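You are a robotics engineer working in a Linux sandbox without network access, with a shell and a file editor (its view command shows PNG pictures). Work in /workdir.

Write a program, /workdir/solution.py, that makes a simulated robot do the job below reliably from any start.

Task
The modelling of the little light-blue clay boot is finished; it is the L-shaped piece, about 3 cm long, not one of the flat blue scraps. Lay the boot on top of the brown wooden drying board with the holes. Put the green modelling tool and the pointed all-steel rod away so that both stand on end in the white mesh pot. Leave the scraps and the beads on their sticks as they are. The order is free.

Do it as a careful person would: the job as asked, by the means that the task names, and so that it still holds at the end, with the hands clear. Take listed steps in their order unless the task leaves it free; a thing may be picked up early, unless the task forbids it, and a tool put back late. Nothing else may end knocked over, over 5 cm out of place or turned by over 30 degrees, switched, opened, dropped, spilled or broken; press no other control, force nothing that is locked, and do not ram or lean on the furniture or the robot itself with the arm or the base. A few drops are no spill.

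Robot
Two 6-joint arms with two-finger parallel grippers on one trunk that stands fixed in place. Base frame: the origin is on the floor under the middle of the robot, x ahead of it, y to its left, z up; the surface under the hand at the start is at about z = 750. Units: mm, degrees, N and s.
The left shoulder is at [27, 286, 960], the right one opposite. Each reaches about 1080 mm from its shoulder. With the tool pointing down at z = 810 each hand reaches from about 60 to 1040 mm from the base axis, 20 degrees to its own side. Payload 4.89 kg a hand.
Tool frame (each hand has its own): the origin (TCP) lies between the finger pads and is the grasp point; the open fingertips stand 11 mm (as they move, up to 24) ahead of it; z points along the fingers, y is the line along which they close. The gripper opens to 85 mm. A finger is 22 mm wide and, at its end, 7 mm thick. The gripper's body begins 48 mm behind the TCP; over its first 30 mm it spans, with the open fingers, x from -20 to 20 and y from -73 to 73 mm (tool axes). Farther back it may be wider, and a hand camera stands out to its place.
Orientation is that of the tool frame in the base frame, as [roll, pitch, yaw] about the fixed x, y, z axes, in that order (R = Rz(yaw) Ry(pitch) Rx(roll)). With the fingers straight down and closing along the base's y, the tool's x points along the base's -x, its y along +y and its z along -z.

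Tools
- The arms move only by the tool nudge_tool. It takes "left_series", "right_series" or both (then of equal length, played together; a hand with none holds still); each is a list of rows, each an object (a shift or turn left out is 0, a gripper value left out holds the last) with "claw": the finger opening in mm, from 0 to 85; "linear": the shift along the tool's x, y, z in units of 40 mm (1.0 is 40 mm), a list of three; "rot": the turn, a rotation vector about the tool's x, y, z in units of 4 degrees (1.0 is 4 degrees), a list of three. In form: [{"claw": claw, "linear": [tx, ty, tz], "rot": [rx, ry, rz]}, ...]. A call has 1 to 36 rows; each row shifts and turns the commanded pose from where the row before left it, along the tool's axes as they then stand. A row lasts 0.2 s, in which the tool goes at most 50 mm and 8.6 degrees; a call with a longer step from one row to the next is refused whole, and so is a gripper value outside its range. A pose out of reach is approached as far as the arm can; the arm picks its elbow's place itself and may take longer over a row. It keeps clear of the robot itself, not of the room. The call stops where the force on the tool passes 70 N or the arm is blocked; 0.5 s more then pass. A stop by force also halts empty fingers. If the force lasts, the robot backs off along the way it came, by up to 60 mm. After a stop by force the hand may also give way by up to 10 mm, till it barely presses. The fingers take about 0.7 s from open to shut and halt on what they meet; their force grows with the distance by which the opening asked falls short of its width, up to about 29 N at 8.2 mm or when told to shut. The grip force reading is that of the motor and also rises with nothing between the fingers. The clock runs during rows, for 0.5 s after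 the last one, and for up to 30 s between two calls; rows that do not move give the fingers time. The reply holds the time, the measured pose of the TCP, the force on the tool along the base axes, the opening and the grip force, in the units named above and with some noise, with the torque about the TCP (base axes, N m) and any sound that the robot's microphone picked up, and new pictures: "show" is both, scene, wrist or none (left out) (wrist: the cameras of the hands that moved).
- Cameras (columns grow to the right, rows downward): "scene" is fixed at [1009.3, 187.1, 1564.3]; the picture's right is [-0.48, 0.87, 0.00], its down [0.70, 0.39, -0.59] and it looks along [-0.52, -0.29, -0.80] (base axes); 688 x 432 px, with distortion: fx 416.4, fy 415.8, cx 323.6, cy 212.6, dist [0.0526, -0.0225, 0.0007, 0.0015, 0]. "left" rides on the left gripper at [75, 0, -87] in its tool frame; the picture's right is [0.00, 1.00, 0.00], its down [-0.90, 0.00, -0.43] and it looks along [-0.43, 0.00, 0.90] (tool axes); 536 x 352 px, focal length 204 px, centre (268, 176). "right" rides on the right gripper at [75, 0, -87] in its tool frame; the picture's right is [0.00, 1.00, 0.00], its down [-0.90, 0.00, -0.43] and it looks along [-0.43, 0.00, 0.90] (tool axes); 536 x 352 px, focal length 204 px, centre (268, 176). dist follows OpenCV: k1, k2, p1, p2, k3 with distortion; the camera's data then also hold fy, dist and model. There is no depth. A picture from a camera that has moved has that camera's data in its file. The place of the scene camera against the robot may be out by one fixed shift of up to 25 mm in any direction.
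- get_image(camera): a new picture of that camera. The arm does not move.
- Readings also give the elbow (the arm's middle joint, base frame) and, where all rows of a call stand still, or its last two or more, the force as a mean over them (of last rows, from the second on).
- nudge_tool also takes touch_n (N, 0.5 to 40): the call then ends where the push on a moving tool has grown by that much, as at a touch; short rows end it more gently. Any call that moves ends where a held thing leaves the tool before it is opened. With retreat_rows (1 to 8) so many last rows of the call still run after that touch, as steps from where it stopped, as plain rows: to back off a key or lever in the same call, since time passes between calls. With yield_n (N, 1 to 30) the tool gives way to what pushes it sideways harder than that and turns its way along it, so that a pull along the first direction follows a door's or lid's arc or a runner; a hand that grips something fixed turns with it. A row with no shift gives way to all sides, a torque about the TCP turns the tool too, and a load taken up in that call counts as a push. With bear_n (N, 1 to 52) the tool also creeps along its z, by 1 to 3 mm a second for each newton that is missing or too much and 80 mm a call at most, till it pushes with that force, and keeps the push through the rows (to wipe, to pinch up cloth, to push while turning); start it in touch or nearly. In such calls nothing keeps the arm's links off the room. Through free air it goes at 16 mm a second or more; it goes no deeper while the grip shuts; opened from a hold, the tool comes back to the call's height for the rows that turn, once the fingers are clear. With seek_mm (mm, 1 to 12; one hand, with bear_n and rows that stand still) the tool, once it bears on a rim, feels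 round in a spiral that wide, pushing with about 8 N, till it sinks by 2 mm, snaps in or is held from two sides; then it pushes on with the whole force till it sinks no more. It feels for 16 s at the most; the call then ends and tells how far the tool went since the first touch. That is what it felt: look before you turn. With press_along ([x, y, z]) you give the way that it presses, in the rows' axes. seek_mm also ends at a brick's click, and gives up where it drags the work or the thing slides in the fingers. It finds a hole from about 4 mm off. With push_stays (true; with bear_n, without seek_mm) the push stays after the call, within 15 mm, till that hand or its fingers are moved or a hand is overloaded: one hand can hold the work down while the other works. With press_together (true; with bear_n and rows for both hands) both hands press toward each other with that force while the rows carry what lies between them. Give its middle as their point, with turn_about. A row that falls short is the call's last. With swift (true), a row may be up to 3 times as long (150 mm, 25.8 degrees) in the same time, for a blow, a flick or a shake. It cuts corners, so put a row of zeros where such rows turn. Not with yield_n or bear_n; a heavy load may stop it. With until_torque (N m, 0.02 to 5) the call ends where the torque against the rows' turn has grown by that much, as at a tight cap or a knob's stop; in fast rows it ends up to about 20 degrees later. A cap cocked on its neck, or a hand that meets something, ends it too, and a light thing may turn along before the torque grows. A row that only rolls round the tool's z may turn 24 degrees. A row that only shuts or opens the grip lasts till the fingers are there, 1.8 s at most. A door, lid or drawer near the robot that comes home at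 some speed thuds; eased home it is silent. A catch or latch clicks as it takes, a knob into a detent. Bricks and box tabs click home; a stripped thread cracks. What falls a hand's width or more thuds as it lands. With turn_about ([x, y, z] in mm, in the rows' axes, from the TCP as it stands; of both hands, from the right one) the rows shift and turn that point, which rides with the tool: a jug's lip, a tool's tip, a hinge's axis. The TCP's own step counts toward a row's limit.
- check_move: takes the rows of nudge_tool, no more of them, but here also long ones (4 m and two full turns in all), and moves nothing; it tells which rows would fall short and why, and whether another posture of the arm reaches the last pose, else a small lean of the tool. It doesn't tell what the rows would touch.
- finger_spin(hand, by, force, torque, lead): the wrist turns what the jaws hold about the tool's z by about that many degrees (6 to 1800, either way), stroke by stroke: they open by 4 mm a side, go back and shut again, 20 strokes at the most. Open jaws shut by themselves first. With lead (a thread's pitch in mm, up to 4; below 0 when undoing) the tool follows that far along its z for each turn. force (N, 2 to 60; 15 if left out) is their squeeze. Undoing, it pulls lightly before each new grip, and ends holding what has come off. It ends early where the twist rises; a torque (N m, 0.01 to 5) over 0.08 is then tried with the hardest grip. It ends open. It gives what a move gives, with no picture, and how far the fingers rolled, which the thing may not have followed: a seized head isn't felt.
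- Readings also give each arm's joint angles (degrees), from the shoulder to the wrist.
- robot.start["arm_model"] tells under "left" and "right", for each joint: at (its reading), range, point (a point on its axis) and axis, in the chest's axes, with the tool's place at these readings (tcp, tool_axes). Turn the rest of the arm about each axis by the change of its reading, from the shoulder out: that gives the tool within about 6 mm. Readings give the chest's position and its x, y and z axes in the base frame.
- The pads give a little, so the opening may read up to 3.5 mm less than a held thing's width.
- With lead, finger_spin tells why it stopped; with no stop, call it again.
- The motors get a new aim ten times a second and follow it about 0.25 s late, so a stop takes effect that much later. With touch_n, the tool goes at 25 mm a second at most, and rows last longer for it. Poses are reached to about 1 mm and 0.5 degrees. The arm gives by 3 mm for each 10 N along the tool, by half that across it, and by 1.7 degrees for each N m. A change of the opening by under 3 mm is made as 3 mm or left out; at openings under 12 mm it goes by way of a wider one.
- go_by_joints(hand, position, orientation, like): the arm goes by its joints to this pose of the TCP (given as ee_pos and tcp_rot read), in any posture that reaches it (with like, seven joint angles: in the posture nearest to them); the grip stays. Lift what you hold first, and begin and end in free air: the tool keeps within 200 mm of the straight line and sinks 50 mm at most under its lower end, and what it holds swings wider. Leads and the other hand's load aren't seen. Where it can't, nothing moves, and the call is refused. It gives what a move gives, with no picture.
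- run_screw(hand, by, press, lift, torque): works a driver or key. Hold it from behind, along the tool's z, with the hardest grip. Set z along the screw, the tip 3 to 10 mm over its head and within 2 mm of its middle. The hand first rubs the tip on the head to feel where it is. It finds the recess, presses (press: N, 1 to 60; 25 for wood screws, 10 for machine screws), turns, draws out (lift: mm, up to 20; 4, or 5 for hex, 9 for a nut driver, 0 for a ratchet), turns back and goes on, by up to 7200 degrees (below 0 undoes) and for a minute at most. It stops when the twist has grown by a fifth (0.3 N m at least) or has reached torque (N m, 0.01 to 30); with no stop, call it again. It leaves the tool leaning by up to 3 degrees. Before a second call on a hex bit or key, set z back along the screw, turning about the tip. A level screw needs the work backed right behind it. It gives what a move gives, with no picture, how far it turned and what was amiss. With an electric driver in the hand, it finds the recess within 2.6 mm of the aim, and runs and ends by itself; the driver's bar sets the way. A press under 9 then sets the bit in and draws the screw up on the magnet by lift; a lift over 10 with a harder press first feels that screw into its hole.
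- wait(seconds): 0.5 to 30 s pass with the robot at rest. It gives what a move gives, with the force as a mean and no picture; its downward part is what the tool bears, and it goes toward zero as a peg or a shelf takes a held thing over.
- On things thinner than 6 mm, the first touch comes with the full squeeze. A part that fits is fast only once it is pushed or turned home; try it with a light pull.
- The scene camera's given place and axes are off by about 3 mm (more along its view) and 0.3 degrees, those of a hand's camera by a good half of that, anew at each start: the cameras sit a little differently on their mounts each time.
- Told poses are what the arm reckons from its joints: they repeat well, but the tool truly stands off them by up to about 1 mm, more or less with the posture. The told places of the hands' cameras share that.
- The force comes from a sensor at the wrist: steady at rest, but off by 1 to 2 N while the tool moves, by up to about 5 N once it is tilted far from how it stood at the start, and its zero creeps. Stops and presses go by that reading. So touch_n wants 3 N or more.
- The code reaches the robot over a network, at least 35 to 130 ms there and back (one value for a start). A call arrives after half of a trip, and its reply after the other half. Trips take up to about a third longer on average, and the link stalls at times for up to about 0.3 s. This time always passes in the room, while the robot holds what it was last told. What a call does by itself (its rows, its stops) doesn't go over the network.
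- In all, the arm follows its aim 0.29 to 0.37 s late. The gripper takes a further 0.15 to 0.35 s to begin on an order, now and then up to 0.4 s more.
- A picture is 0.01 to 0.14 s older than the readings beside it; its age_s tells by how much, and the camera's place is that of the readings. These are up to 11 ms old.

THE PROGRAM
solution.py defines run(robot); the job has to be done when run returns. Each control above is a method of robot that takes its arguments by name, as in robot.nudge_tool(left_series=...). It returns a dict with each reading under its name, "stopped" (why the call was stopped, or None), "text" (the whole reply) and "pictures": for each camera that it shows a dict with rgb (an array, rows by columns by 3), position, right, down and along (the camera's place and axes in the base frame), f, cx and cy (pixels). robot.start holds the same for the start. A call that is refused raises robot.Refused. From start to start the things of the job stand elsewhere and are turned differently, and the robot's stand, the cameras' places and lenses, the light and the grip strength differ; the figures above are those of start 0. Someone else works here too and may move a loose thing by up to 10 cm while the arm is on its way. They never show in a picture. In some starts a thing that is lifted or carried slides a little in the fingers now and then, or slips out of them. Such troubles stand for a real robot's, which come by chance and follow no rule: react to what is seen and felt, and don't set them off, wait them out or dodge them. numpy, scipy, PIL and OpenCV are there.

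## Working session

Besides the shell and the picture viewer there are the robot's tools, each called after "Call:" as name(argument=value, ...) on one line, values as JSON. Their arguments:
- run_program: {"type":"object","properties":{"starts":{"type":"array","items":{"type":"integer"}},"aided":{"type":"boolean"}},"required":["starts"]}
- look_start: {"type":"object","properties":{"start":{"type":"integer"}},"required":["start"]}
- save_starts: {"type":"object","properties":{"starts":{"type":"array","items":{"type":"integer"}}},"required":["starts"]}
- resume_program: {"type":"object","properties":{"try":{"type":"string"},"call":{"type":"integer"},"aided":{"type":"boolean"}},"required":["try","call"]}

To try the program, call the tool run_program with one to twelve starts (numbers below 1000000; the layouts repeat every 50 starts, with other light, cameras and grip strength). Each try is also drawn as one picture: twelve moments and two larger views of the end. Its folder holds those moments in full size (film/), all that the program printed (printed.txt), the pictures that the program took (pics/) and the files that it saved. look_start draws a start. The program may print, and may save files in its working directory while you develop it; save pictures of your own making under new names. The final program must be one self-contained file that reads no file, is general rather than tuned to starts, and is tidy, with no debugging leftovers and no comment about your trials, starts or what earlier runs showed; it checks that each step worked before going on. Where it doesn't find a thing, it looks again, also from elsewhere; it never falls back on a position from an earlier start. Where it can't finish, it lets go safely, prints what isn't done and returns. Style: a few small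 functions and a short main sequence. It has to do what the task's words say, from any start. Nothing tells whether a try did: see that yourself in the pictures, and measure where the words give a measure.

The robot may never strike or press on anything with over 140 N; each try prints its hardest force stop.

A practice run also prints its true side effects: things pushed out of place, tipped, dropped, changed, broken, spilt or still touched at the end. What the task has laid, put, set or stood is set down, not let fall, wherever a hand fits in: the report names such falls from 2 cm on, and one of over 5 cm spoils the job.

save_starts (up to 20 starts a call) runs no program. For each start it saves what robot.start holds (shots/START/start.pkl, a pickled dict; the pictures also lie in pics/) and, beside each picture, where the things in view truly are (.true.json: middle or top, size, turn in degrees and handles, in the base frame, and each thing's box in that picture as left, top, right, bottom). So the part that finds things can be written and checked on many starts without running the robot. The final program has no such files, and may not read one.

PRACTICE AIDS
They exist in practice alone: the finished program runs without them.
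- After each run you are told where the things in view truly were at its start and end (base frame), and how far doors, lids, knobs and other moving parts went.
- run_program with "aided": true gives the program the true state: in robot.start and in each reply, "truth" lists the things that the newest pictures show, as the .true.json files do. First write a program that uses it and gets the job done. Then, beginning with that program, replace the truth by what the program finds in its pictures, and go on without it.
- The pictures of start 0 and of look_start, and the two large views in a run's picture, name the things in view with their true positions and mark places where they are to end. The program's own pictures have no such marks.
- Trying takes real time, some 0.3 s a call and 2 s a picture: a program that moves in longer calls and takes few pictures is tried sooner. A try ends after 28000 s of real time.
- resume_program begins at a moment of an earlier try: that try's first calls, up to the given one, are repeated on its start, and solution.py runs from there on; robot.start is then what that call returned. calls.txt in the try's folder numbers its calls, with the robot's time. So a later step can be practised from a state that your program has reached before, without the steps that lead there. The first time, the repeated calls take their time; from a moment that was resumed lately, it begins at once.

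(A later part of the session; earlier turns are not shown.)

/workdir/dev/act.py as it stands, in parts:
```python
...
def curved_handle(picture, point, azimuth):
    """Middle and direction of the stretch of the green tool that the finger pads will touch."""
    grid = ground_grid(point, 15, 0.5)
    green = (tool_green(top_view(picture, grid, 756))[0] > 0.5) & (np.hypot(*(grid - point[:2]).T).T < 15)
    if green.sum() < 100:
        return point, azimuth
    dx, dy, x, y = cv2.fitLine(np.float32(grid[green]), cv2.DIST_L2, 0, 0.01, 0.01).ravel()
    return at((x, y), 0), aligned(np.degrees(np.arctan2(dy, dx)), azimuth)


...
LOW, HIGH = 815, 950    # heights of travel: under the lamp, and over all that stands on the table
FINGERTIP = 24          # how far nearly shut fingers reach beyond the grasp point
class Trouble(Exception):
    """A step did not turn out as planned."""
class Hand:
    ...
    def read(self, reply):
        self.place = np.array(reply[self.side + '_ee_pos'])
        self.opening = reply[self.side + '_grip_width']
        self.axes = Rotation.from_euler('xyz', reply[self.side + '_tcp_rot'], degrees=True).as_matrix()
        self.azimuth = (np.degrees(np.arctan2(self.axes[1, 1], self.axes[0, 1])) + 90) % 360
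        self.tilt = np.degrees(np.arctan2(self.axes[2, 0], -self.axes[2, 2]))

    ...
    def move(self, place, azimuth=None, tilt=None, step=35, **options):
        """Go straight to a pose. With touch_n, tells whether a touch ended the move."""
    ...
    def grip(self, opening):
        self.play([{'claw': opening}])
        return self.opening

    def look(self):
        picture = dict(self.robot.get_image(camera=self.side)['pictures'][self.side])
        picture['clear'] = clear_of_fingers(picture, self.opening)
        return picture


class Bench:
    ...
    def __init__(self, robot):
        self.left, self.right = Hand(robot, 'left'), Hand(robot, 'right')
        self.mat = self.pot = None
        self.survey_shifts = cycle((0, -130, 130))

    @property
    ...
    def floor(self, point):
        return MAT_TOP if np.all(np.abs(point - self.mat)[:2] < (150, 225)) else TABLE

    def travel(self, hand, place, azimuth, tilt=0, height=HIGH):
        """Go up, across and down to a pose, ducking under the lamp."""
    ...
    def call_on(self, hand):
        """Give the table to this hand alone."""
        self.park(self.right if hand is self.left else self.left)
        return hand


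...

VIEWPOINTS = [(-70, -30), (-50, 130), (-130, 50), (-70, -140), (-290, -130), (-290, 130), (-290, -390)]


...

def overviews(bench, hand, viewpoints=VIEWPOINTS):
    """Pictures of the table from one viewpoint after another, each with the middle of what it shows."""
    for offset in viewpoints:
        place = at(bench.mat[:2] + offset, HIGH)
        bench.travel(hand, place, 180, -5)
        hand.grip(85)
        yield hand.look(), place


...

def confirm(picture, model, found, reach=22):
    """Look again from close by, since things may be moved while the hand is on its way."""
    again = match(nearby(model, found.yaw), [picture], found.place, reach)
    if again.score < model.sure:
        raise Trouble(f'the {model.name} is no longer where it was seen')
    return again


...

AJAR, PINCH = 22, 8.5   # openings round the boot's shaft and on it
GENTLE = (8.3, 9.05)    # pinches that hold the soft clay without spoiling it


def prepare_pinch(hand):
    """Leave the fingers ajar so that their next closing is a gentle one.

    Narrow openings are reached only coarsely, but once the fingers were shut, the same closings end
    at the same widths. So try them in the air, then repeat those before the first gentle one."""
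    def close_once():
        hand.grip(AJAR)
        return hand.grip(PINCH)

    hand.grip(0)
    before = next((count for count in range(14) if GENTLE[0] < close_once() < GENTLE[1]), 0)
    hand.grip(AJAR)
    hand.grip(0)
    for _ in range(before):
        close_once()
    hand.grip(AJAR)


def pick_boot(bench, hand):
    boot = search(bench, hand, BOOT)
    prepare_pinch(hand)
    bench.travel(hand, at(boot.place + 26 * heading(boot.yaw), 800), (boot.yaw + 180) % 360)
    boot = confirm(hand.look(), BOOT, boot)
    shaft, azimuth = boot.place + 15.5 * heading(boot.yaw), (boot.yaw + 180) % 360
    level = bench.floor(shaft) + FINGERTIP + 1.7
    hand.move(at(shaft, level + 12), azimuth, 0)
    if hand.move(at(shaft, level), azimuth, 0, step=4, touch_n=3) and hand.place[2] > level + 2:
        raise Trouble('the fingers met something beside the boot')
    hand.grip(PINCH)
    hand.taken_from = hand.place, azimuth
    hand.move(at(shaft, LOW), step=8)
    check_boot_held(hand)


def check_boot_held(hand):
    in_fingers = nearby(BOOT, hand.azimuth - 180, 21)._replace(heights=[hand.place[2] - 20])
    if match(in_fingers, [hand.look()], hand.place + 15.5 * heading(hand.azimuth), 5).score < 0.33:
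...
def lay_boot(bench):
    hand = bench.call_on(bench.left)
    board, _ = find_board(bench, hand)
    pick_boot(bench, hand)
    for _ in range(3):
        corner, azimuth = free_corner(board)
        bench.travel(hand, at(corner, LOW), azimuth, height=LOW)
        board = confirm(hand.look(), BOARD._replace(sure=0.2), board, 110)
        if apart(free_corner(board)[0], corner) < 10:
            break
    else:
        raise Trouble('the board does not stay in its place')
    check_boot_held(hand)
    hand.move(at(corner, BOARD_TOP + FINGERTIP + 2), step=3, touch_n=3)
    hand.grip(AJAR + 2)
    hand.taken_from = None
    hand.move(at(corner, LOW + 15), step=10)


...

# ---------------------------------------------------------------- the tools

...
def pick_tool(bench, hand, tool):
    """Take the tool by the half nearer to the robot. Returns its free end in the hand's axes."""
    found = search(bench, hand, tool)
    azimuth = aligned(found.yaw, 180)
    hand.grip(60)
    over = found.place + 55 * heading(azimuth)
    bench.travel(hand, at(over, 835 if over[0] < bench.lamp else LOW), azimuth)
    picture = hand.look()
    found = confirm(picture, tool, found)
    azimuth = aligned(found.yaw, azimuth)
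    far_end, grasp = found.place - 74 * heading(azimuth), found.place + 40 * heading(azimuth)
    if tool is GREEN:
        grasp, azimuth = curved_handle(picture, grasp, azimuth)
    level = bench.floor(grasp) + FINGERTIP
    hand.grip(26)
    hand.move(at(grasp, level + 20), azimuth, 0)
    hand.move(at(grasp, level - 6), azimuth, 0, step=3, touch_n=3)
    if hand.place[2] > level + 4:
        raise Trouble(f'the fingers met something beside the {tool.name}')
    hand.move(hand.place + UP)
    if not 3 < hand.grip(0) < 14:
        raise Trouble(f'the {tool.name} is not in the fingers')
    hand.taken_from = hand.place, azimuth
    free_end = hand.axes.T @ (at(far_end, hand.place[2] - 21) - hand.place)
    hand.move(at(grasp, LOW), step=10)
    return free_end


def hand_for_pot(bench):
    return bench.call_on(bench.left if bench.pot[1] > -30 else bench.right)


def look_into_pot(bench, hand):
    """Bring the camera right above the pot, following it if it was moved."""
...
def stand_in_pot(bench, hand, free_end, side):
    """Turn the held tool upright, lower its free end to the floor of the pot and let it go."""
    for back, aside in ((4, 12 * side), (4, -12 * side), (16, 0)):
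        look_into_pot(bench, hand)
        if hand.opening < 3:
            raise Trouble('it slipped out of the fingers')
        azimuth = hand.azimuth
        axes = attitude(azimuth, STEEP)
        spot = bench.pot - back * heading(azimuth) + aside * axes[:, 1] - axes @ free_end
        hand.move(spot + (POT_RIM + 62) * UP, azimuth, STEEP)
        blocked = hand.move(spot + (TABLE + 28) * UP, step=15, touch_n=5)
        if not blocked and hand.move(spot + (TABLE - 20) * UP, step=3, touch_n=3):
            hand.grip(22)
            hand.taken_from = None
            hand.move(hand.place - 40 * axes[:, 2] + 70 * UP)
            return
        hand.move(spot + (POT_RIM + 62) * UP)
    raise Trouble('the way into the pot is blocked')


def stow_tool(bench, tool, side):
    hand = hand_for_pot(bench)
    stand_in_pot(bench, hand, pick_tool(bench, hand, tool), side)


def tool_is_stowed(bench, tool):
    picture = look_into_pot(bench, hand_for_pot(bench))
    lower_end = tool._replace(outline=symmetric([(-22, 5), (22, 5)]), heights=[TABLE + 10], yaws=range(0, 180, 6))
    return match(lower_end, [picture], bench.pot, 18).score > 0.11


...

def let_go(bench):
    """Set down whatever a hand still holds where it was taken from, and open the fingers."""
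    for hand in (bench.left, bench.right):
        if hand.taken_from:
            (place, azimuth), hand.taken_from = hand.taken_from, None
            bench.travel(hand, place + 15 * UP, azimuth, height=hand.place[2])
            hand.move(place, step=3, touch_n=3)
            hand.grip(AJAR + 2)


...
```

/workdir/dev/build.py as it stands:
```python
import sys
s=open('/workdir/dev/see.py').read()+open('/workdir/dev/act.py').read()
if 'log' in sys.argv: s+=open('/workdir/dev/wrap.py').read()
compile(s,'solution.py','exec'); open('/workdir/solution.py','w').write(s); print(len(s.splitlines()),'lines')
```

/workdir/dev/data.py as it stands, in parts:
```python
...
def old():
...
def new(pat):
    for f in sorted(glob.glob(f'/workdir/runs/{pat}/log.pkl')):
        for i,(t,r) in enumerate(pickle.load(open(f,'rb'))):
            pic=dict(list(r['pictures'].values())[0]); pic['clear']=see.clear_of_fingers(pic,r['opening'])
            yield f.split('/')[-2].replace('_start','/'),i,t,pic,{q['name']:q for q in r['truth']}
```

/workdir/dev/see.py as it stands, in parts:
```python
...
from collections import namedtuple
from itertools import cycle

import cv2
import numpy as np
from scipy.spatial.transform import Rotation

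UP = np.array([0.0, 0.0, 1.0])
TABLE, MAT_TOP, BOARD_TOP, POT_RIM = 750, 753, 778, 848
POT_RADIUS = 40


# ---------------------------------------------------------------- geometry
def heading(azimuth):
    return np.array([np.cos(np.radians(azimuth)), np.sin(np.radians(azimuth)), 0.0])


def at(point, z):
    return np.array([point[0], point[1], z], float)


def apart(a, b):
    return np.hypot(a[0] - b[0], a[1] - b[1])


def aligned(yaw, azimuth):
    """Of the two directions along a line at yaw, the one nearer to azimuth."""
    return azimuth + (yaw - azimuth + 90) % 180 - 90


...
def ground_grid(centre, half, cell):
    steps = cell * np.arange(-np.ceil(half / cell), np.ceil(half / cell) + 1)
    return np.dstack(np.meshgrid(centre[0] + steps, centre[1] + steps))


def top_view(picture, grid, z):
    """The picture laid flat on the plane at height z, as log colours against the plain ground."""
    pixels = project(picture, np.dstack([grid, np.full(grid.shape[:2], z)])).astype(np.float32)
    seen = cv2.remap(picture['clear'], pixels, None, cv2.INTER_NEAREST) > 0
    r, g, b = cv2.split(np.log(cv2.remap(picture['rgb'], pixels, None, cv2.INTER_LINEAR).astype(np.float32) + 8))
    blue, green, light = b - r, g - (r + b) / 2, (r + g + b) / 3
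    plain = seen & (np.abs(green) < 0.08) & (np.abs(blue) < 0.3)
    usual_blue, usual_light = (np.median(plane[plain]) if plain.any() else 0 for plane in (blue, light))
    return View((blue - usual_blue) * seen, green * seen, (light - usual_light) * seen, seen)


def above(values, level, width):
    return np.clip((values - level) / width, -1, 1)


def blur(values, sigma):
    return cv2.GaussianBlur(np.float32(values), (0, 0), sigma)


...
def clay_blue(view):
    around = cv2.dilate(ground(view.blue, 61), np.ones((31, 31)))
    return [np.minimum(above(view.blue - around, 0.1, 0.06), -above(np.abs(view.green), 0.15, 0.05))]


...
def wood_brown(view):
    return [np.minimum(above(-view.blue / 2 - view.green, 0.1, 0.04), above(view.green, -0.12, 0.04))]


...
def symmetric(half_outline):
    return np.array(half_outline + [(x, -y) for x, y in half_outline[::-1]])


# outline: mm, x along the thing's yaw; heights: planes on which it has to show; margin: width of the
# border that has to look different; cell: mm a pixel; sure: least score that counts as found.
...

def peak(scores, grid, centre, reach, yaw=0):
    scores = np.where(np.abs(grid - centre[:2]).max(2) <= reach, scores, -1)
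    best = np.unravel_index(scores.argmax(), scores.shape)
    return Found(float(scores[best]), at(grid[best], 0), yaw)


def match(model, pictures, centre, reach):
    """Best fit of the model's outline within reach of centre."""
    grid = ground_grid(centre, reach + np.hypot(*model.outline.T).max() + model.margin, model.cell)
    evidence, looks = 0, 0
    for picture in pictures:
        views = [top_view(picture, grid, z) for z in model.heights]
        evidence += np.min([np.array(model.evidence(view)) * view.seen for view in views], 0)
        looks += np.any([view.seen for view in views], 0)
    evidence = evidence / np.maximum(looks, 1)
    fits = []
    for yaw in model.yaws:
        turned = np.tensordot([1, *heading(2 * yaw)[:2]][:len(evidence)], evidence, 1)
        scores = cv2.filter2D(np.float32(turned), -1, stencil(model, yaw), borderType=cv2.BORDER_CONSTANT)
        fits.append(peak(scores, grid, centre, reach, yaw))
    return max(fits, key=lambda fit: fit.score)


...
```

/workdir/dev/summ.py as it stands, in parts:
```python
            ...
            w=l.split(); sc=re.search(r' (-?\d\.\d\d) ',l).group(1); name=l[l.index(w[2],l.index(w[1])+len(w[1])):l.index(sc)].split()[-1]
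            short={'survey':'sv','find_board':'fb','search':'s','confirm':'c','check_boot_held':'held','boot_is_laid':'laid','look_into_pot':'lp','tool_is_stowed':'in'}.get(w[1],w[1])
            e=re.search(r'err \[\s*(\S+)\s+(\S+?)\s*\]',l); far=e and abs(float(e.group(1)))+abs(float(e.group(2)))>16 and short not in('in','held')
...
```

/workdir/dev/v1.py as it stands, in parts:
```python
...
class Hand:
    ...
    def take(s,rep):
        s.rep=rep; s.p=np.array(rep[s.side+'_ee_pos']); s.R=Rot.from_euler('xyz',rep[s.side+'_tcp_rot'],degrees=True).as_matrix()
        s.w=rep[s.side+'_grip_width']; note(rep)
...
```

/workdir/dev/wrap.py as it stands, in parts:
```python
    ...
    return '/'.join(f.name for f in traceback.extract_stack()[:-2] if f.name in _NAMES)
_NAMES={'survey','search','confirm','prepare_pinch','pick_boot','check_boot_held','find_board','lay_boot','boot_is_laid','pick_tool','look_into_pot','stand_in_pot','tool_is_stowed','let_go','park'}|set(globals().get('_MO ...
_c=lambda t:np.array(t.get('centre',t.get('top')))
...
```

View /workdir/dev/m.png

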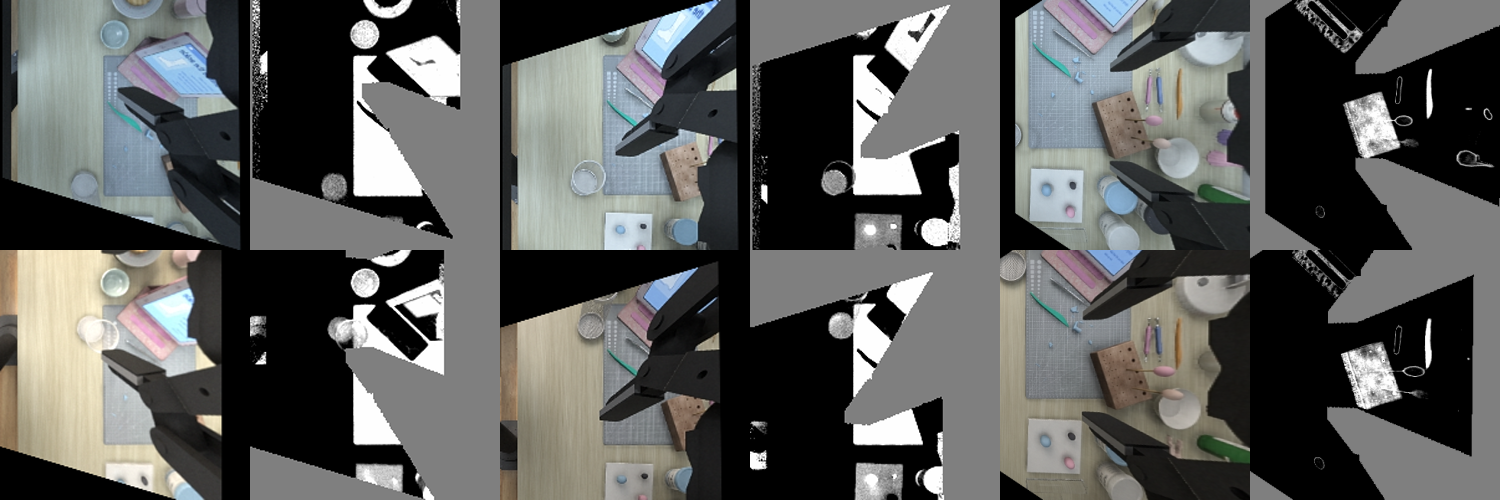

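```bash
cd /workdir && python - <<'E'
def rep(a,b):
    global s
    assert s.count(a)==1,(a,s.count(a)); s=s.replace(a,b)
s=open('dev/see.py').read()
rep('''    return [np.minimum(above(-view.blue / 2 - view.green, 0.1, 0.04), above(view.green, -0.12, 0.04))]
''','''    red = -view.blue / 2 - view.green
    usual = np.median(red[view.seen]) if view.seen.any() else 0
    return [np.minimum(above(red - usual, 0.095, 0.03), above(view.green, -0.12, 0.04))]
''')
a=s.index('# outline: mm'); b=s.index('def peak')
s=s[:a]+'''# outlines: mm, x along the thing's yaw; heights: planes on which it has to show; margin: width of the
# border that has to look different; cell: mm a pixel; sure: least score that counts as found.
Model = namedtuple('Model', 'name evidence outlines heights margin cell yaws sure')
Found = namedtuple('Found', 'score place yaw')

BOOT_SIDE = np.array([(-6, 6), (3, 5.7), (19, 6.8), (20.5, -6), (4, -6.2), (2, -8.5), (-0.5, -15.5), (-5.5, -20),
                      (-9.3, -16), (-8.2, -3)])
BOOT = Model('boot', clay_blue, [BOOT_SIDE, BOOT_SIDE * (1, -1)], [758], 3, 0.7, range(0, 360, 6), 0.58)
UPRIGHT_BOOT = Model('boot', clay_blue, [symmetric([(-6, 2.5), (-2.5, 6), (2.5, 6), (6, 2.5)])], [757, 777], 3, 0.7,
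                     [0], 0.5)
MAT = Model('mat', mat_grey, [symmetric([(-150, 225), (-90, 225)])], [MAT_TOP], 28, 4, [0], 0.3)
BOARD = Model('board', wood_brown, [symmetric([(-80, 50), (80, 50)])], [MAT_TOP + 2, BOARD_TOP], 12, 2,
              range(0, 180, 3), 0.45)
ROD = Model('steel rod', steel_streak, [symmetric([(-74, 2.5), (-55, 6), (0, 6), (40, 3.3), (74, 1.5)])], [756], 9, 1,
            range(0, 360, 3), 0.36)
GREEN = Model('green tool', tool_green, [symmetric([(-75, 5), (75, 5)])], [756], 6, 1, range(0, 180, 3), 0.5)


def stencil(model, outline, yaw):
    """Filter that weighs the inside of the turned outline against its border."""
    radius = int((np.hypot(*outline.T).max() + model.margin) / model.cell) + 1
    corners = outline @ np.array([heading(yaw)[:2], heading(yaw + 90)[:2]]) / model.cell + radius
    inside = cv2.fillPoly(np.zeros((2 * radius + 1,) * 2, np.uint8), [np.int32(np.round(corners * 16))], 1, shift=4)
    border = (cv2.distanceTransform(1 - inside, cv2.DIST_L2, 3) * model.cell <= model.margin) & (inside == 0)
    return np.float32(inside / inside.sum() - border / border.sum()) / 2


'''+s[b:]
rep("reach + np.hypot(*model.outline.T).max() + model.margin","reach + max(np.hypot(*model.outlines[0].T).max(), 40) + model.margin")
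rep('''    for yaw in model.yaws:
        turned = np.tensordot([1, *heading(2 * yaw)[:2]][:len(evidence)], evidence, 1)
        scores = cv2.filter2D(np.float32(turned), -1, stencil(model, yaw), borderType=cv2.BORDER_CONSTANT)
''','''    for outline, yaw in product(model.outlines, model.yaws):
        turned = np.tensordot([1, *heading(2 * yaw)[:2]][:len(evidence)], evidence, 1)
        scores = cv2.filter2D(np.float32(turned), -1, stencil(model, outline, yaw), borderType=cv2.BORDER_CONSTANT)
''')
rep("from itertools import cycle","from itertools import cycle, product")
open('dev/see.py','w').write(s)
E
cat > dev/ev10.py <<'E'
import sys,time,itertools; sys.path.insert(0,'/workdir/dev')
from data import *
from see import *
P={}
def held(pic,z=20):
    y=np.array(pic['right']); az=np.degrees(np.arctan2(y[1],y[0]))+90; p=np.array(pic['position'])-75*heading(az)-87*UP
    g=ground_grid(p,45,0.7); v=top_view(dict(pic,clear=np.ones_like(pic['clear'])),g,p[2]-z); w=top_view(pic,g,p[2]-z)
    ref=np.median(v.blue[w.seen&(np.abs(v.green)<0.08)])
    d=g-p[:2]; box=(np.abs(d@heading(az)[:2]-4)<7)&(np.abs(d@heading(az+90)[:2])<7)
    return [int(((blur(v.blue,1)-ref>t)&box&(v.light>-1.2)).sum()*0.49) for t in (0.06,0.1,0.15)]
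for run,i,t,pic,T in itertools.chain(old(),new('01[45]*')):
    if i<2: P.setdefault(run,[]).append(pic)
    B=np.array(T['wooden drying board']['centre']); b=np.array(T['creased clay boot']['centre'])
    if i==1:
        f=match(MAT,P[run],np.array([650,0,0]),260); print(f'\n{run} mat {f.score:.2f}',(f.place-B+[103,155,0])[:2],end=' ')
    if (t.endswith('find_board') and i<9) or t in('overview boot','end','overboard','lay_boot','lay_boot/confirm'):
        f=match(BOARD,[pic],B,110); print(f'board {f.score:.2f}',(f.place-B)[:2].astype(int),end=' ')
    if t in('lifted boot','carry boot','overboard') or t.endswith('check_boot_held'):
        print('HELD' if b[2]>780 else 'no',held(pic),end=' ')
E
python dev/ev10.py
```

```text
1 mat 0.61 [1. 3.] board 0.84 [-2  0] no [0, 0, 0] no [0, 0, 0] no [0, 0, 0] no [0, 0, 0] board 0.33 [2 0] no [0, 0, 0] board 0.86 [ 0 -2] 
12 mat 0.53 [-1.  1.] 
15 mat 0.58 [-1. -1.] 
2 mat 0.60 [-1.  5.] board 0.84 [0 0] no [0, 0, 0] no [0, 0, 0] HELD [176, 166, 152] HELD [177, 167, 150] board 0.35 [0 2] HELD [196, 195, 194] board 0.79 [0 0] 
24 mat 0.63 [ 1. -3.] board 0.83 [-4  0] no [0, 0, 0] HELD [158, 147, 134] HELD [157, 147, 133] board 0.34 [0 2] HELD [196, 196, 196] board 0.76 [-4  0] 
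8 mat 0.59 [ 1. -1.] board 0.85 [-2  0] no [0, 0, 0] no [0, 0, 0] no [0, 0, 0] no [0, 0, 0] board 0.33 [ 2 -2] no [0, 0, 0] board 0.87 [-2  0] 
014/0 mat 0.53 [-1.  5.] board 0.82 [-6  0] HELD [156, 142, 126] board 0.33 [-2  0] HELD [196, 196, 196] 
014/5 mat 0.59 [3. 1.] board 0.80 [-2 -6] HELD [143, 134, 122] board 0.33 [2 0] HELD [196, 195, 194] 
015/12 mat 0.54 [-1.  1.] board 0.86 [0 0] HELD [149, 140, 127] board 0.36 [2 0] HELD [196, 196, 195] board 0.76 [0 0] 
015/15 mat 0.58 [-1. -1.] board 0.84 [0 0] no [0, 0, 0] board 0.84 [0 0] board 0.84 [0 0] no [6, 0, 0] HELD [166, 143, 120] board 0.40 [2 2] no [78, 68, 54] no [1, 0, 0] HELD [113, 105, 94] board 0.35 [2 2] HELD [196, 196, 194] 
015/17 mat 0.60 [1. 3.] board 0.85 [-6 -2] HELD [152, 139, 125] board 0.33 [0 0] HELD [196, 196, 196] board 0.77 [-6 -2] 
015/26 mat 0.59 [-1.  1.] board 0.84 [-2 -2] HELD [158, 139, 118] board 0.35 [0 0] HELD [195, 194, 188] board 0.76 [-2 -2] 
015/29 mat 0.53 [3. 1.] board 0.84 [2 4] no [0, 0, 0] board 0.83 [2 4] board 0.83 [2 4] no [0, 0, 0] no [0, 0, 0] 
015/8 mat 0.58 [ 1. -1.] board 0.90 [2 2] HELD [141, 129, 113] board 0.36 [0 2] HELD [196, 196, 196] board 0.79 [0 0] 
```

```bash
cd /workdir; cat > dev/ev10.py <<'E'
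import sys,time,itertools; sys.path.insert(0,'/workdir/dev')
from data import *
from see import *
def held(pic,z=20):
    y=np.array(pic['right']); az=np.degrees(np.arctan2(y[1],y[0]))+90; p=np.array(pic['position'])-75*heading(az)-87*UP
    c=p+4*heading(az); out=[]
    g=ground_grid(c,45,0.7); v=top_view(dict(pic,clear=np.ones_like(pic['clear'])),g,p[2]-z)
    m=np.hypot(*(g-c[:2]).T).T<8
    out.append(np.mean(clay_blue(v)[0][m]>0))
    return np.round(out,2).tolist()
H={True:[],False:[]}
for run,i,t,pic,T in itertools.chain(old(),new('01[45]*')):
    b=np.array(T['creased clay boot']['centre'])
    if t in('lifted boot','carry boot','overboard') or t.endswith('check_boot_held'): H[bool(b[2]>780)]+=held(pic)
print(H)
# upright model on the close look of the standing boot
for run,i,t,pic,T in new('015_start15'):
    b=np.array(T['creased clay boot']['centre'])
    if t.endswith('pick_boot') or t.endswith('pick_boot/search'):
        a=match(BOOT,[pic],b,25); u=match(UPRIGHT_BOOT,[pic],b,25); print(i,t[-9:],b,f'lying {a.score:.2f}',(a.place-b)[:2],a.yaw,f'upright {u.score:.2f}',(u.place-b)[:2])
for run,i,t,pic,T in new('015_start[128][26789]'):
    b=np.array(T['creased clay boot']['centre'])
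    if i in(2,3):
        a=match(BOOT,[pic],b+[0,-50,0],15); print(run,f'offcut {a.score:.2f}',end=' ')
E
python dev/ev10.py
```

```text
{True: [0.81, 0.81, 0.81, 0.75, 0.75, 0.79, 0.76, 0.77, 0.65, 0.71, 0.71, 0.75, 0.7, 0.66, 0.7, 0.73, 0.73, 0.68, 0.65, 0.66, 0.65], False: [0.0, 0.0, 0.0, 0.0, 0.0, 0.0, 0.0, 0.0, 0.0, 0.0, 0.0, 0.0, 0.0, 0.0, 0.01, 0.11, 0.0, 0.0, 0.0, 0.0]}
3 ot/search [603. 122. 758.] lying 0.78 [0.7 5.6] 30 upright 0.58 [0.7 6.3]
4 pick_boot [603. 122. 758.] lying 0.84 [0.  5.6] 30 upright 0.61 [2.1 6.3]
8 ot/search [599. 118. 758.] lying 0.74 [0.  4.9] 48 upright 0.36 [-1.4  7. ]
9 pick_boot [599. 118. 758.] lying 0.84 [-0.7  5.6] 48 upright 0.61 [1.4 7.7]
13 ot/search [598. 114. 758.] lying 0.67 [0.  3.5] 60 upright 0.20 [-4.2  4.9]
14 pick_boot [598. 114. 758.] lying 0.83 [-1.4  4.2] 60 upright 0.61 [0.7 7. ]
20 ot/search [584. 223. 758.] lying 0.62 [0.  5.6] 54 upright 0.55 [-0.7  4.9]
21 pick_boot [584. 223. 758.] lying 0.64 [-3.5  4.9] 300 upright 0.61 [-0.7  6.3]
25 ot/search [579. 232. 757.] lying 0.60 [2.8 4.2] 270 upright 0.20 [-4.2 -2.8]
26 pick_boot [579. 232. 757.] lying 0.66 [0.7 6.3] 276 upright 0.58 [2.8 2.8]
015/12 offcut 0.47 015/12 offcut 0.47 015/17 offcut 0.46 015/17 offcut 0.45 015/26 offcut 0.46 015/26 offcut 0.44 015/29 offcut 0.45 015/29 offcut 0.46 
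```

```bash
cd /workdir && python - <<'E'
def rep(a,b):
    global s
    assert s.count(a)==1,(a,s.count(a)); s=s.replace(a,b)
s=open('dev/act.py').read()
a=s.index('def overviews'); b=s.index('def confirm')
s=s[:a]+'''def overviews(bench, hand, viewpoints):
    """Pictures of the table from one viewpoint after another, each with the middle of what it shows."""
    for offset in viewpoints:
        place = at(bench.mat[:2] + offset, HIGH)
        bench.travel(hand, place, 180, -5)
        hand.grip(85)
        yield hand.look(), place


def search(bench, hand, model, viewpoints):
    for picture, middle in overviews(bench, hand, viewpoints):
        found = match(model, [picture], middle, 190)
        if found.score >= model.sure:
            return found
    raise Trouble(f'the {model.name} is not to be seen')


'''+s[b:]
rep('''VIEWPOINTS = [(-70, -30), (-50, 130), (-130, 50), (-70, -140), (-290, -130), (-290, 130), (-290, -390)]
''','''# Places to look from, measured from the middle of the mat.
OVER_BOARD = [(-50, 130), (-40, 230), (-40, 30)]
OVER_MAT = [(-70, -30), (-50, 130), (-130, 50), (-70, -140), (-200, -20)]
''')
a=s.index('AJAR, PINCH'); b=s.index('# ---------------------------------------------------------------- the tools')
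s=s[:a]+'''AJAR, PINCH = 22, 8.5   # openings round the boot's shaft and on it
GENTLE = (8.25, 9.0)    # pinches that hold the soft clay without spoiling it
LYING = 0.75            # least close-up score of a boot that lies on its side


def prepare_pinch(hand, rehearsals):
    """Leave the fingers ajar so that their next closing is a gentle one, or else a slightly firmer one.

    Narrow openings are reached only coarsely, but once the fingers were shut, the same closings end
    at the same widths. So try them in the air, then repeat those before the first gentle one."""
    def close_once():
        hand.grip(AJAR)
        return hand.grip(PINCH)

    hand.grip(0)
    before = next((count for count in range(rehearsals) if GENTLE[0] < close_once() < GENTLE[1]), 0)
    hand.grip(AJAR)
    hand.grip(0)
    for _ in range(before):
        close_once()
    hand.grip(AJAR)


def shaft_grasp(bench, hand, boot):
    """Grasp point and azimuth on the boot's shaft, from two close looks a quarter turn apart.

    The camera's offset on its mount turns with the hand, so the two looks together cancel it."""
    azimuth = np.clip((boot.yaw + 180) % 360, 18, 342)
    turn, fits = -90 if azimuth > 180 else 90, []
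    for side, approach in ((azimuth + turn, partial(bench.travel, hand)), (azimuth, hand.move)):
        approach(at(boot.place - 20 * heading(side), LOW), side)
        picture = hand.look()
        fits.append(match(BOOT._replace(yaws=range(0, 360, 2)), [picture], boot.place, 20))
    if min(fit.score for fit in fits) < LYING:
        shaft = confirm(picture, UPRIGHT_BOOT, boot).place
        return at(shaft, bench.floor(shaft) + FINGERTIP + 12), azimuth
    first, second = (fit.place @ (1, 1j, 0) for fit in fits)
    offset = (first - second) / (np.exp(1j * np.radians(turn)) - 1)
    if abs(offset) > 9:
        raise Trouble('the boot has moved')
    shaft = fits[1].place - (offset.real, offset.imag, 0) + 15.5 * heading(fits[1].yaw)
    return at(shaft, bench.floor(shaft) + FINGERTIP + 1.7), np.clip((fits[1].yaw + 180) % 360, 18, 342)


def check_boot_held(hand):
    picture, between = hand.look(), hand.place + 4 * heading(hand.azimuth)
    grid = ground_grid(between, 45, 0.7)
    view = top_view(dict(picture, clear=np.ones_like(picture['clear'])), grid, hand.place[2] - 20)
    if np.mean(clay_blue(view)[0][within(grid, between, 8)] > 0) < 0.3:
        hand.let_go(AJAR)
        raise Trouble('the boot is not in the fingers')


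def pick_boot(bench, hand):
    """Pinch the boot by its shaft and lift it. Returns how far it hangs below the grasp point."""
    boot = search(bench, hand, BOOT, OVER_MAT)
    prepare_pinch(hand, rehearsals=0 if bench.boot_pinched else 14)
    grasp, azimuth = shaft_grasp(bench, hand, boot)
    hand.move(grasp + 14 * UP, azimuth, 0)
    if hand.move(grasp, azimuth, 0, step=4, touch_n=3) and hand.place[2] > grasp[2] + 2:
        raise Trouble('the fingers met something beside the boot')
    hand.take(PINCH)
    bench.boot_pinched, hang = True, hand.place[2] - bench.floor(grasp)
    hand.move(at(grasp, LOW), step=8)
    check_boot_held(hand)
    return hang


def find_board(bench, hand):
    for picture, _ in overviews(bench, hand, OVER_BOARD):
        board = match(BOARD, [picture], at(bench.mat[:2] + (60, 130), 0), 220)
        if board.score >= BOARD.sure:
            return board, picture
    raise Trouble('the board is not to be seen')


def free_corner(board):
    """Grasp point and azimuth at the board's near right corner, with the hand's thin side to the beads."""
    along = aligned(board.yaw, 250)
    return board.place + 48 * heading(along) - 20 * heading(along + 90), along - 40


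def lay_boot(bench):
    hand = bench.call_on(bench.left)
    board, _ = find_board(bench, hand)
    level = BOARD_TOP + pick_boot(bench, hand)
    for _ in range(3):
        corner, azimuth = free_corner(board)
        bench.travel(hand, at(corner, level + 12), azimuth, height=LOW)
        board = confirm(hand.look(), BOARD._replace(sure=0.2), board, 110)
        if apart(free_corner(board)[0], corner) < 10:
            check_boot_held(hand)
            hand.move(at(corner, level + 0.3), step=3, touch_n=3)
            hand.let_go(AJAR)
            hand.move(at(corner, LOW + 15), step=10)
            return
    raise Trouble('the board does not stay in its place')


def boot_is_laid(bench):
    board, picture = find_board(bench, bench.call_on(bench.left))
    boot = match(BOOT._replace(heights=[BOARD_TOP + 5]), [picture], board.place, 85)
    offset = np.array([heading(board.yaw), heading(board.yaw + 90)]) @ (boot.place - board.place)
    return boot.score >= BOOT.sure and np.all(np.abs(offset) < (76, 46))


'''+s[b:]
rep('''    def look(self):''','''    def take(self, opening):
        """Close on a thing, and note the pose in case it has to be put back."""
        self.taken_from = self.place, self.azimuth
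        return self.grip(opening)

    def let_go(self, opening):
        self.taken_from = None
        self.grip(opening)

    def look(self):''')
rep('''        self.mat = self.pot = None
''','''        self.mat = self.pot = None
        self.boot_pinched = False
''')
rep("(np.hypot(*(grid - point[:2]).T).T < 15)","within(grid, point, 15)")
rep('''    found = search(bench, hand, tool)
''','''    toward_pot = [share * (bench.pot - bench.mat)[:2] + (30, 0) for share in (0.6, 1)]
    found = search(bench, hand, tool, OVER_MAT + toward_pot)
''')
rep('''    if not 3 < hand.grip(0) < 14:
        raise Trouble(f'the {tool.name} is not in the fingers')
    hand.taken_from = hand.place, azimuth
''','''    if not 3 < hand.take(0) < 20:
        hand.let_go(26)
        raise Trouble(f'the {tool.name} is not in the fingers')
''')
rep("((4, 12 * side), (4, -12 * side), (16, 0))","((12, 12 * side), (12, -12 * side), (0, 0))")
rep('''            hand.grip(22)
            hand.taken_from = None
''','''            hand.let_go(40)
''')
rep('''        if hand.opening < 3:
            raise Trouble('it slipped out of the fingers')
''','''        if hand.opening < 3:
            hand.let_go(40)
            raise Trouble('it slipped out of the fingers')
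''')
rep('''    hand = hand_for_pot(bench)
    stand_in_pot''','''    look_into_pot(bench, hand_for_pot(bench))
    hand = hand_for_pot(bench)
    stand_in_pot''')
rep("outline=symmetric([(-22, 5), (22, 5)]),","outlines=[symmetric([(-22, 5), (22, 5)])],")
rep('''def let_go(bench):
    """Set down whatever a hand still holds where it was taken from, and open the fingers."""''','''def put_back(bench):
    """Set down whatever a hand still holds where it was taken from."""''')
rep('''            (place, azimuth), hand.taken_from = hand.taken_from, None
''','''            place, azimuth = hand.taken_from
''')
rep("            hand.grip(AJAR + 2)\n","            hand.let_go(AJAR)\n")
rep("let_go(bench)\n","put_back(bench)\n")
open('dev/act.py','w').write(s)
s=open('dev/see.py').read()
rep("from itertools import","from functools import partial\nfrom itertools import")
rep('''def top_view(''','''def within(grid, centre, radius):
    return np.linalg.norm(grid - centre[:2], axis=2) < radius


def top_view(''')
open('dev/see.py','w').write(s)
s=open('dev/wrap.py').read()
s=s.replace("'let_go',","'put_back','shaft_grasp',")
open('dev/wrap.py','w').write(s)
s=open('dev/summ.py').read()
s=s.replace("'tool_is_stowed':'in'","'tool_is_stowed':'in','shaft_grasp':'sg'")
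s=s.replace("    m=[]\n","""    m=[]
    import numpy as np
    vec=lambda l:np.array([float(x) for x in re.search(r'\\[(.*?)\\]',l).group(1).split()])
    try:
        b=vec([l for l in L if 'truth creased' in l][0]); l=[l for l in L if 'pick_boot l' in l and 'claw 8.5' in l][0]; p=vec(l); u=np.array([.848,.530]); e=(p-b)[:2]
        print('  grasp along %.1f lat %.1f z %.1f'%(e@u,e@[-u[1],u[0]],p[2]))
    except IndexError: pass
""")
open('dev/summ.py','w').write(s)
E
python dev/build.py log
```

```text
662 lines
```

Call:
run_program(starts=[8,15,26,29], aided=true)

```text
start 8: the program ran to its end; ended at 217 s after 132 calls; force stops 0; side effects: none; picture: runs/016_start8/film.png
truly, at the start (base frame, mm): creased clay boot middle [653.0, -78.0, 758.0]; wooden drying board middle [768.0, 56.0, 765.0], turned -108.0 degrees; green modelling tool middle [583.0, -128.0, 756.0], turned 37.0 degrees; pot top [473.0, -247.0, 754.0], turned -90.0 degrees; steel detail rod middle [644.0, -170.0, 756.0], turned 36.0 degrees; tablet next key middle [657.0, -368.0, 852.0], slid to -0.0 (shut 0.0, open 1.0); lamp head middle [752.0, -190.0, 1115.0], turned to 15.0 degrees (shut 0.0, open 30.0); tablet back key middle [645.0, -356.0, 827.0], slid to -0.0 (shut 0.0, open 1.0); white tablet middle [708.0, -294.0, 818.0], turned -136.0 degrees; tablet holder middle [711.0, -297.0, 817.0], turned to 0.1 degrees (shut 0.0, open -45.0); lid middle [850.0, -570.0, 960.0], turned -90.0 degrees; tablet case stand middle [724.0, -311.0, 794.0], turned to 0.0 degrees (shut 0.0, open -40.0); tablet power key middle [627.0, -337.0, 787.0], slid to -0.0 (shut 0.0, open 1.0); large display base middle [600.0, -510.0, 802.0], turned -90.0 degrees; rinse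 glass middle [765.0, -475.0, 792.0], turned -90.0 degrees; bead jar lid middle [880.0, -465.0, 834.0], turned -90.0 degrees
truly, at the end (base frame, mm): creased clay boot middle [722.0, 4.0, 783.0]; wooden drying board middle [768.0, 56.0, 765.0], turned -108.0 degrees; green modelling tool middle [454.0, -245.0, 815.0], turned -50.0 degrees; pot top [473.0, -246.0, 754.0], turned -90.0 degrees; steel detail rod middle [470.0, -238.0, 814.0], turned -39.0 degrees; large display base middle [600.0, -510.0, 802.0], turned -90.0 degrees; turntable plate middle [600.0, -510.0, 791.0], turned to -0.0 degrees (shut 0.0, open 360.0); bead bowl middle [540.0, -390.0, 767.0], turned -90.0 degrees; tablet next key middle [657.0, -368.0, 852.0], slid to -0.0 (shut 0.0, open 1.0); tablet back key middle [645.0, -356.0, 827.0], slid to -0.0 (shut 0.0, open 1.0); modelling turntable middle [600.0, -510.0, 766.0], turned -90.0 degrees; brush pot middle [473.0, -246.0, 799.0], turned -90.0 degrees; pink paint pan middle [550.0, -635.0, 756.0], turned -90.0 degrees; clear clay roller middle [595.0, 363.0, 762.0], turned -89.0 degrees; tablet power key middle [627.0, -337.0, 787.0], slid to -0.0 (shut 0.0, open 1.0); blue paint pan middle [550.0, -700.0, 756.0], turned -90.0 degrees
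truly, parts that move: tablet next key slides from 0 (shut) to 1 (open) mm: -0 at the start, -0 to -0 on the way, -0 at the end; lamp head turns from 0 (shut) to 30 (open) degrees: 15 at the start, 15 to 15 on the way, 15 at the end; tablet back key slides from 0 (shut) to 1 (open) mm: -0 at the start, -0 to -0 on the way, -0 at the end; tablet holder turns from 0 (shut) to -45 (open) degrees: 0.1 at the start, 0.1 to 0.1 on the way, 0.1 at the end; tablet case stand turns from 0 (shut) to -40 (open) degrees: 0 at the start, 0 to 0 on the way, 0 at the end; tablet power key slides from 0 (shut) to 1 (open) mm: -0 at the start, -0 to -0 on the way, -0 at the end; turntable plate turns from 0 (shut) to 360 (open) degrees: -0 at the start, -0 to -0 on the way, -0 at the end
trouble: it slipped out of the fingers

start 15: the program ran to its end; ended at 199 s after 126 calls; force stops 0; side effects: none; picture: runs/016_start15/film.png
truly, at the start (base frame, mm): creased clay boot middle [603.0, 122.0, 758.0]; wooden drying board middle [718.0, 256.0, 765.0], turned -108.0 degrees; green modelling tool middle [533.0, 72.0, 756.0], turned 37.0 degrees; steel detail rod middle [594.0, 30.0, 756.0], turned 36.0 degrees; tablet next key middle [607.0, -168.0, 852.0], slid to -0.0 (shut 0.0, open 1.0); tablet back key middle [595.0, -156.0, 827.0], slid to -0.0 (shut 0.0, open 1.0); white tablet middle [658.0, -94.0, 818.0], turned -136.0 degrees; tablet holder middle [661.0, -97.0, 817.0], turned to 0.1 degrees (shut 0.0, open -45.0); pink clay bead middle [720.0, 242.0, 837.0], turned -108.0 degrees; beige clay bead middle [736.0, 288.0, 837.0], turned -108.0 degrees; tablet case stand middle [674.0, -111.0, 794.0], turned to 0.0 degrees (shut 0.0, open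 -40.0); lamp head middle [702.0, 10.0, 1115.0], turned to 15.0 degrees (shut 0.0, open 30.0); tablet power key middle [577.0, -137.0, 787.0], slid to -0.0 (shut 0.0, open 1.0); pink bead stick middle [721.0, 242.0, 796.0], turned -108.0 degrees; beige bead stick middle [737.0, 289.0, 796.0], turned -108.0 degrees; rinse glass middle [715.0, -275.0, 792.0], turned -90.0 degrees
truly, at the end (base frame, mm): creased clay boot middle [671.0, 203.0, 783.0]; wooden drying board middle [718.0, 256.0, 765.0], turned -108.0 degrees; green modelling tool middle [269.0, -280.0, 817.0], turned -18.0 degrees; steel detail rod middle [275.0, -267.0, 815.0], turned 0.0 degrees; blue clay ball middle [515.0, 435.0, 769.0]; blue paint pan middle [500.0, -500.0, 756.0], turned -90.0 degrees; pink paint pan middle [500.0, -435.0, 756.0], turned -90.0 degrees; varnish jar lid middle [582.0, -574.0, 800.0], turned -90.0 degrees; sponge middle [495.0, -600.0, 766.0]; white work tile middle [545.0, 460.0, 753.0], turned -88.0 degrees; clear clay roller middle [545.0, 563.0, 762.0], turned -89.0 degrees; pink clay ball middle [580.0, 495.0, 768.0]; large display base middle [550.0, -310.0, 802.0], turned -90.0 degrees; turntable plate middle [550.0, -310.0, 791.0], turned to -0.0 degrees (shut 0.0, open 360.0); black clay ball middle [588.0, 425.0, 765.0]; varnish jar middle [582.0, -574.0, 776.0], turned -90.0 degrees
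truly, parts that move: tablet next key slides from 0 (shut) to 1 (open) mm: -0 at the start, -0 to -0 on the way, -0 at the end; tablet back key slides from 0 (shut) to 1 (open) mm: -0 at the start, -0 to -0 on the way, -0 at the end; tablet holder turns from 0 (shut) to -45 (open) degrees: 0.1 at the start, 0.1 to 0.1 on the way, 0.1 at the end; tablet case stand turns from 0 (shut) to -40 (open) degrees: 0 at the start, 0 to 0 on the way, 0 at the end; lamp head turns from 0 (shut) to 30 (open) degrees: 15 at the start, 15 to 15 on the way, 15 at the end; tablet power key slides from 0 (shut) to 1 (open) mm: -0 at the start, -0 to -0 on the way, -0 at the end; turntable plate turns from 0 (shut) to 360 (open) degrees: -0 at the start, -0 to -0 on the way, -0 at the end
trouble: it slipped out of the fingers
trouble: it slipped out of the fingers

start 26: the program ran to its end; ended at 208 s after 130 calls; force stops 0; side effects: none; picture: runs/016_start26/film.png
truly, at the start (base frame, mm): creased clay boot middle [603.0, -28.0, 758.0]; wooden drying board middle [718.0, 106.0, 765.0], turned -108.0 degrees; green modelling tool middle [533.0, -78.0, 756.0], turned 37.0 degrees; pot top [403.0, 137.0, 754.0], turned -171.0 degrees; steel detail rod middle [594.0, -120.0, 756.0], turned 36.0 degrees; tablet next key middle [607.0, -318.0, 852.0], slid to -0.0 (shut 0.0, open 1.0); tablet back key middle [595.0, -306.0, 827.0], slid to -0.0 (shut 0.0, open 1.0); lamp head middle [702.0, -140.0, 1115.0], turned to 15.0 degrees (shut 0.0, open 30.0); white tablet middle [658.0, -244.0, 818.0], turned -136.0 degrees; tablet holder middle [661.0, -247.0, 817.0], turned to 0.1 degrees (shut 0.0, open -45.0); tablet power key middle [577.0, -287.0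, 787.0], slid to -0.0 (shut 0.0, open 1.0); beige clay bead middle [736.0, 138.0, 837.0], turned -108.0 degrees; pink clay bead middle [720.0, 92.0, 837.0], turned -108.0 degrees; tablet case stand middle [674.0, -261.0, 794.0], turned to 0.0 degrees (shut 0.0, open -40.0); pink tablet case middle [628.0, -212.0, 756.0], turned -136.0 degrees; blue clay tub lid middle [695.0, 285.0, 792.0], turned -98.0 degrees
truly, at the end (base frame, mm): creased clay boot middle [670.0, 53.0, 783.0]; wooden drying board middle [718.0, 106.0, 765.0], turned -108.0 degrees; green modelling tool middle [404.0, 118.0, 815.0], turned 40.0 degrees; pot top [401.0, 136.0, 754.0], turned -171.0 degrees; steel detail rod middle [393.0, 132.0, 815.0], turned 61.0 degrees; large display base middle [550.0, -460.0, 802.0], turned -90.0 degrees; turntable plate middle [550.0, -460.0, 791.0], turned to -0.0 degrees (shut 0.0, open 360.0); offcut tub lid middle [510.0, 605.0, 792.0], turned -82.0 degrees; clear rolling paddle middle [515.0, 495.0, 767.0], turned -94.0 degrees; offcut tub middle [510.0, 605.0, 772.0], turned -82.0 degrees; clear clay roller middle [545.0, 413.0, 762.0], turned -89.0 degrees; pink paint pan middle [500.0, -585.0, 756.0], turned -90.0 degrees; tablet next key middle [607.0, -318.0, 852.0], slid to -0.0 (shut 0.0, open 1.0); modelling turntable middle [550.0, -460.0, 766.0], turned -90.0 degrees; bead bowl middle [490.0, -340.0, 767.0], turned -90.0 degrees; tablet back key middle [595.0, -306.0, 827.0], slid to -0.0 (shut 0.0, open 1.0)
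truly, parts that move: tablet next key slides from 0 (shut) to 1 (open) mm: -0 at the start, -0 to -0 on the way, -0 at the end; tablet back key slides from 0 (shut) to 1 (open) mm: -0 at the start, -0 to -0 on the way, -0 at the end; lamp head turns from 0 (shut) to 30 (open) degrees: 15 at the start, 15 to 15 on the way, 15 at the end; tablet holder turns from 0 (shut) to -45 (open) degrees: 0.1 at the start, 0.1 to 0.1 on the way, 0.1 at the end; tablet power key slides from 0 (shut) to 1 (open) mm: -0 at the start, -0 to -0 on the way, -0 at the end; tablet case stand turns from 0 (shut) to -40 (open) degrees: 0 at the start, 0 to 0 on the way, 0 at the end; turntable plate turns from 0 (shut) to 360 (open) degrees: -0 at the start, -0 to -0 on the way, -0 at the end

start 29: the program ran to its end; ended at 191 s after 119 calls; force stops 0; side effects: none; picture: runs/016_start29/film.png
truly, at the start (base frame, mm): creased clay boot middle [703.0, -28.0, 758.0]; wooden drying board middle [818.0, 106.0, 765.0], turned -108.0 degrees; green modelling tool middle [633.0, -78.0, 756.0], turned 37.0 degrees; pot top [469.0, -216.0, 754.0], turned -154.0 degrees; steel detail rod middle [694.0, -120.0, 756.0], turned 36.0 degrees; tablet next key middle [707.0, -318.0, 852.0], slid to -0.0 (shut 0.0, open 1.0); tablet back key middle [695.0, -306.0, 827.0], slid to -0.0 (shut 0.0, open 1.0); blue clay tub lid middle [795.0, 285.0, 792.0], turned -98.0 degrees; lamp head middle [802.0, -140.0, 1115.0], turned to 15.0 degrees (shut 0.0, open 30.0); black clay ball middle [688.0, 275.0, 765.0]; pink clay ball middle [680.0, 345.0, 768.0]; blue clay ball middle [615.0, 285.0, 769.0]; white tablet middle [758.0, -244.0, 818.0], turned -136.0 degrees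; beige clay bead middle [836.0, 138.0, 837.0], turned -108.0 degrees; tablet holder middle [761.0, -247.0, 817.0], turned to 0.1 degrees (shut 0.0, open -45.0); large display base middle [650.0, -460.0, 802.0], turned -90.0 degrees
truly, at the end (base frame, mm): creased clay boot middle [776.0, 59.0, 783.0]; wooden drying board middle [818.0, 106.0, 765.0], turned -108.0 degrees; green modelling tool middle [455.0, -218.0, 813.0], turned -19.0 degrees; pot top [468.0, -215.0, 754.0], turned -153.0 degrees; steel detail rod middle [463.0, -205.0, 815.0], turned -16.0 degrees; large display base middle [650.0, -460.0, 802.0], turned -90.0 degrees; offcut tub lid middle [610.0, 605.0, 792.0], turned -82.0 degrees; turntable plate middle [650.0, -460.0, 791.0], turned to -0.0 degrees (shut 0.0, open 360.0); striped work cloth middle [415.0, 682.0, 752.0], its own corners [[300.0, 778.0, 751.0], [314.0, 575.0, 751.0], [523.0, 592.0, 751.0], [506.0, 794.0, 753.0]], 94% lying open; clear rolling paddle middle [615.0, 495.0, 767.0], turned -94.0 degrees; bead bowl middle [590.0, -340.0, 767.0], turned -90.0 degrees; pink paint pan middle [600.0, -585.0, 756.0], turned -90.0 degrees; offcut tub middle [610.0, 605.0, 772.0], turned -82.0 degrees; brush pot middle [468.0, -215.0, 799.0], turned -153.0 degrees; clear clay roller middle [645.0, 413.0, 762.0], turned -89.0 degrees; modelling turntable middle [650.0, -460.0, 766.0], turned -90.0 degrees
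truly, parts that move: tablet next key slides from 0 (shut) to 1 (open) mm: -0 at the start, -0 to -0 on the way, -0 at the end; tablet back key slides from 0 (shut) to 1 (open) mm: -0 at the start, -0 to -0 on the way, -0 at the end; lamp head turns from 0 (shut) to 30 (open) degrees: 15 at the start, 15 to 15 on the way, 15 at the end; tablet holder turns from 0 (shut) to -45 (open) degrees: 0.1 at the start, 0.1 to 0.1 on the way, 0.1 at the end; turntable plate turns from 0 (shut) to 360 (open) degrees: -0 at the start, -0 to -0 on the way, -0 at the end; tablet case stand turns from 0 (shut) to -40 (open) degrees: 0 at the start, 0 to 0 on the way, 0 at the end; tablet power key slides from 0 (shut) to 1 (open) mm: -0 at the start, -0 to -0 on the way, -0 at the end
```

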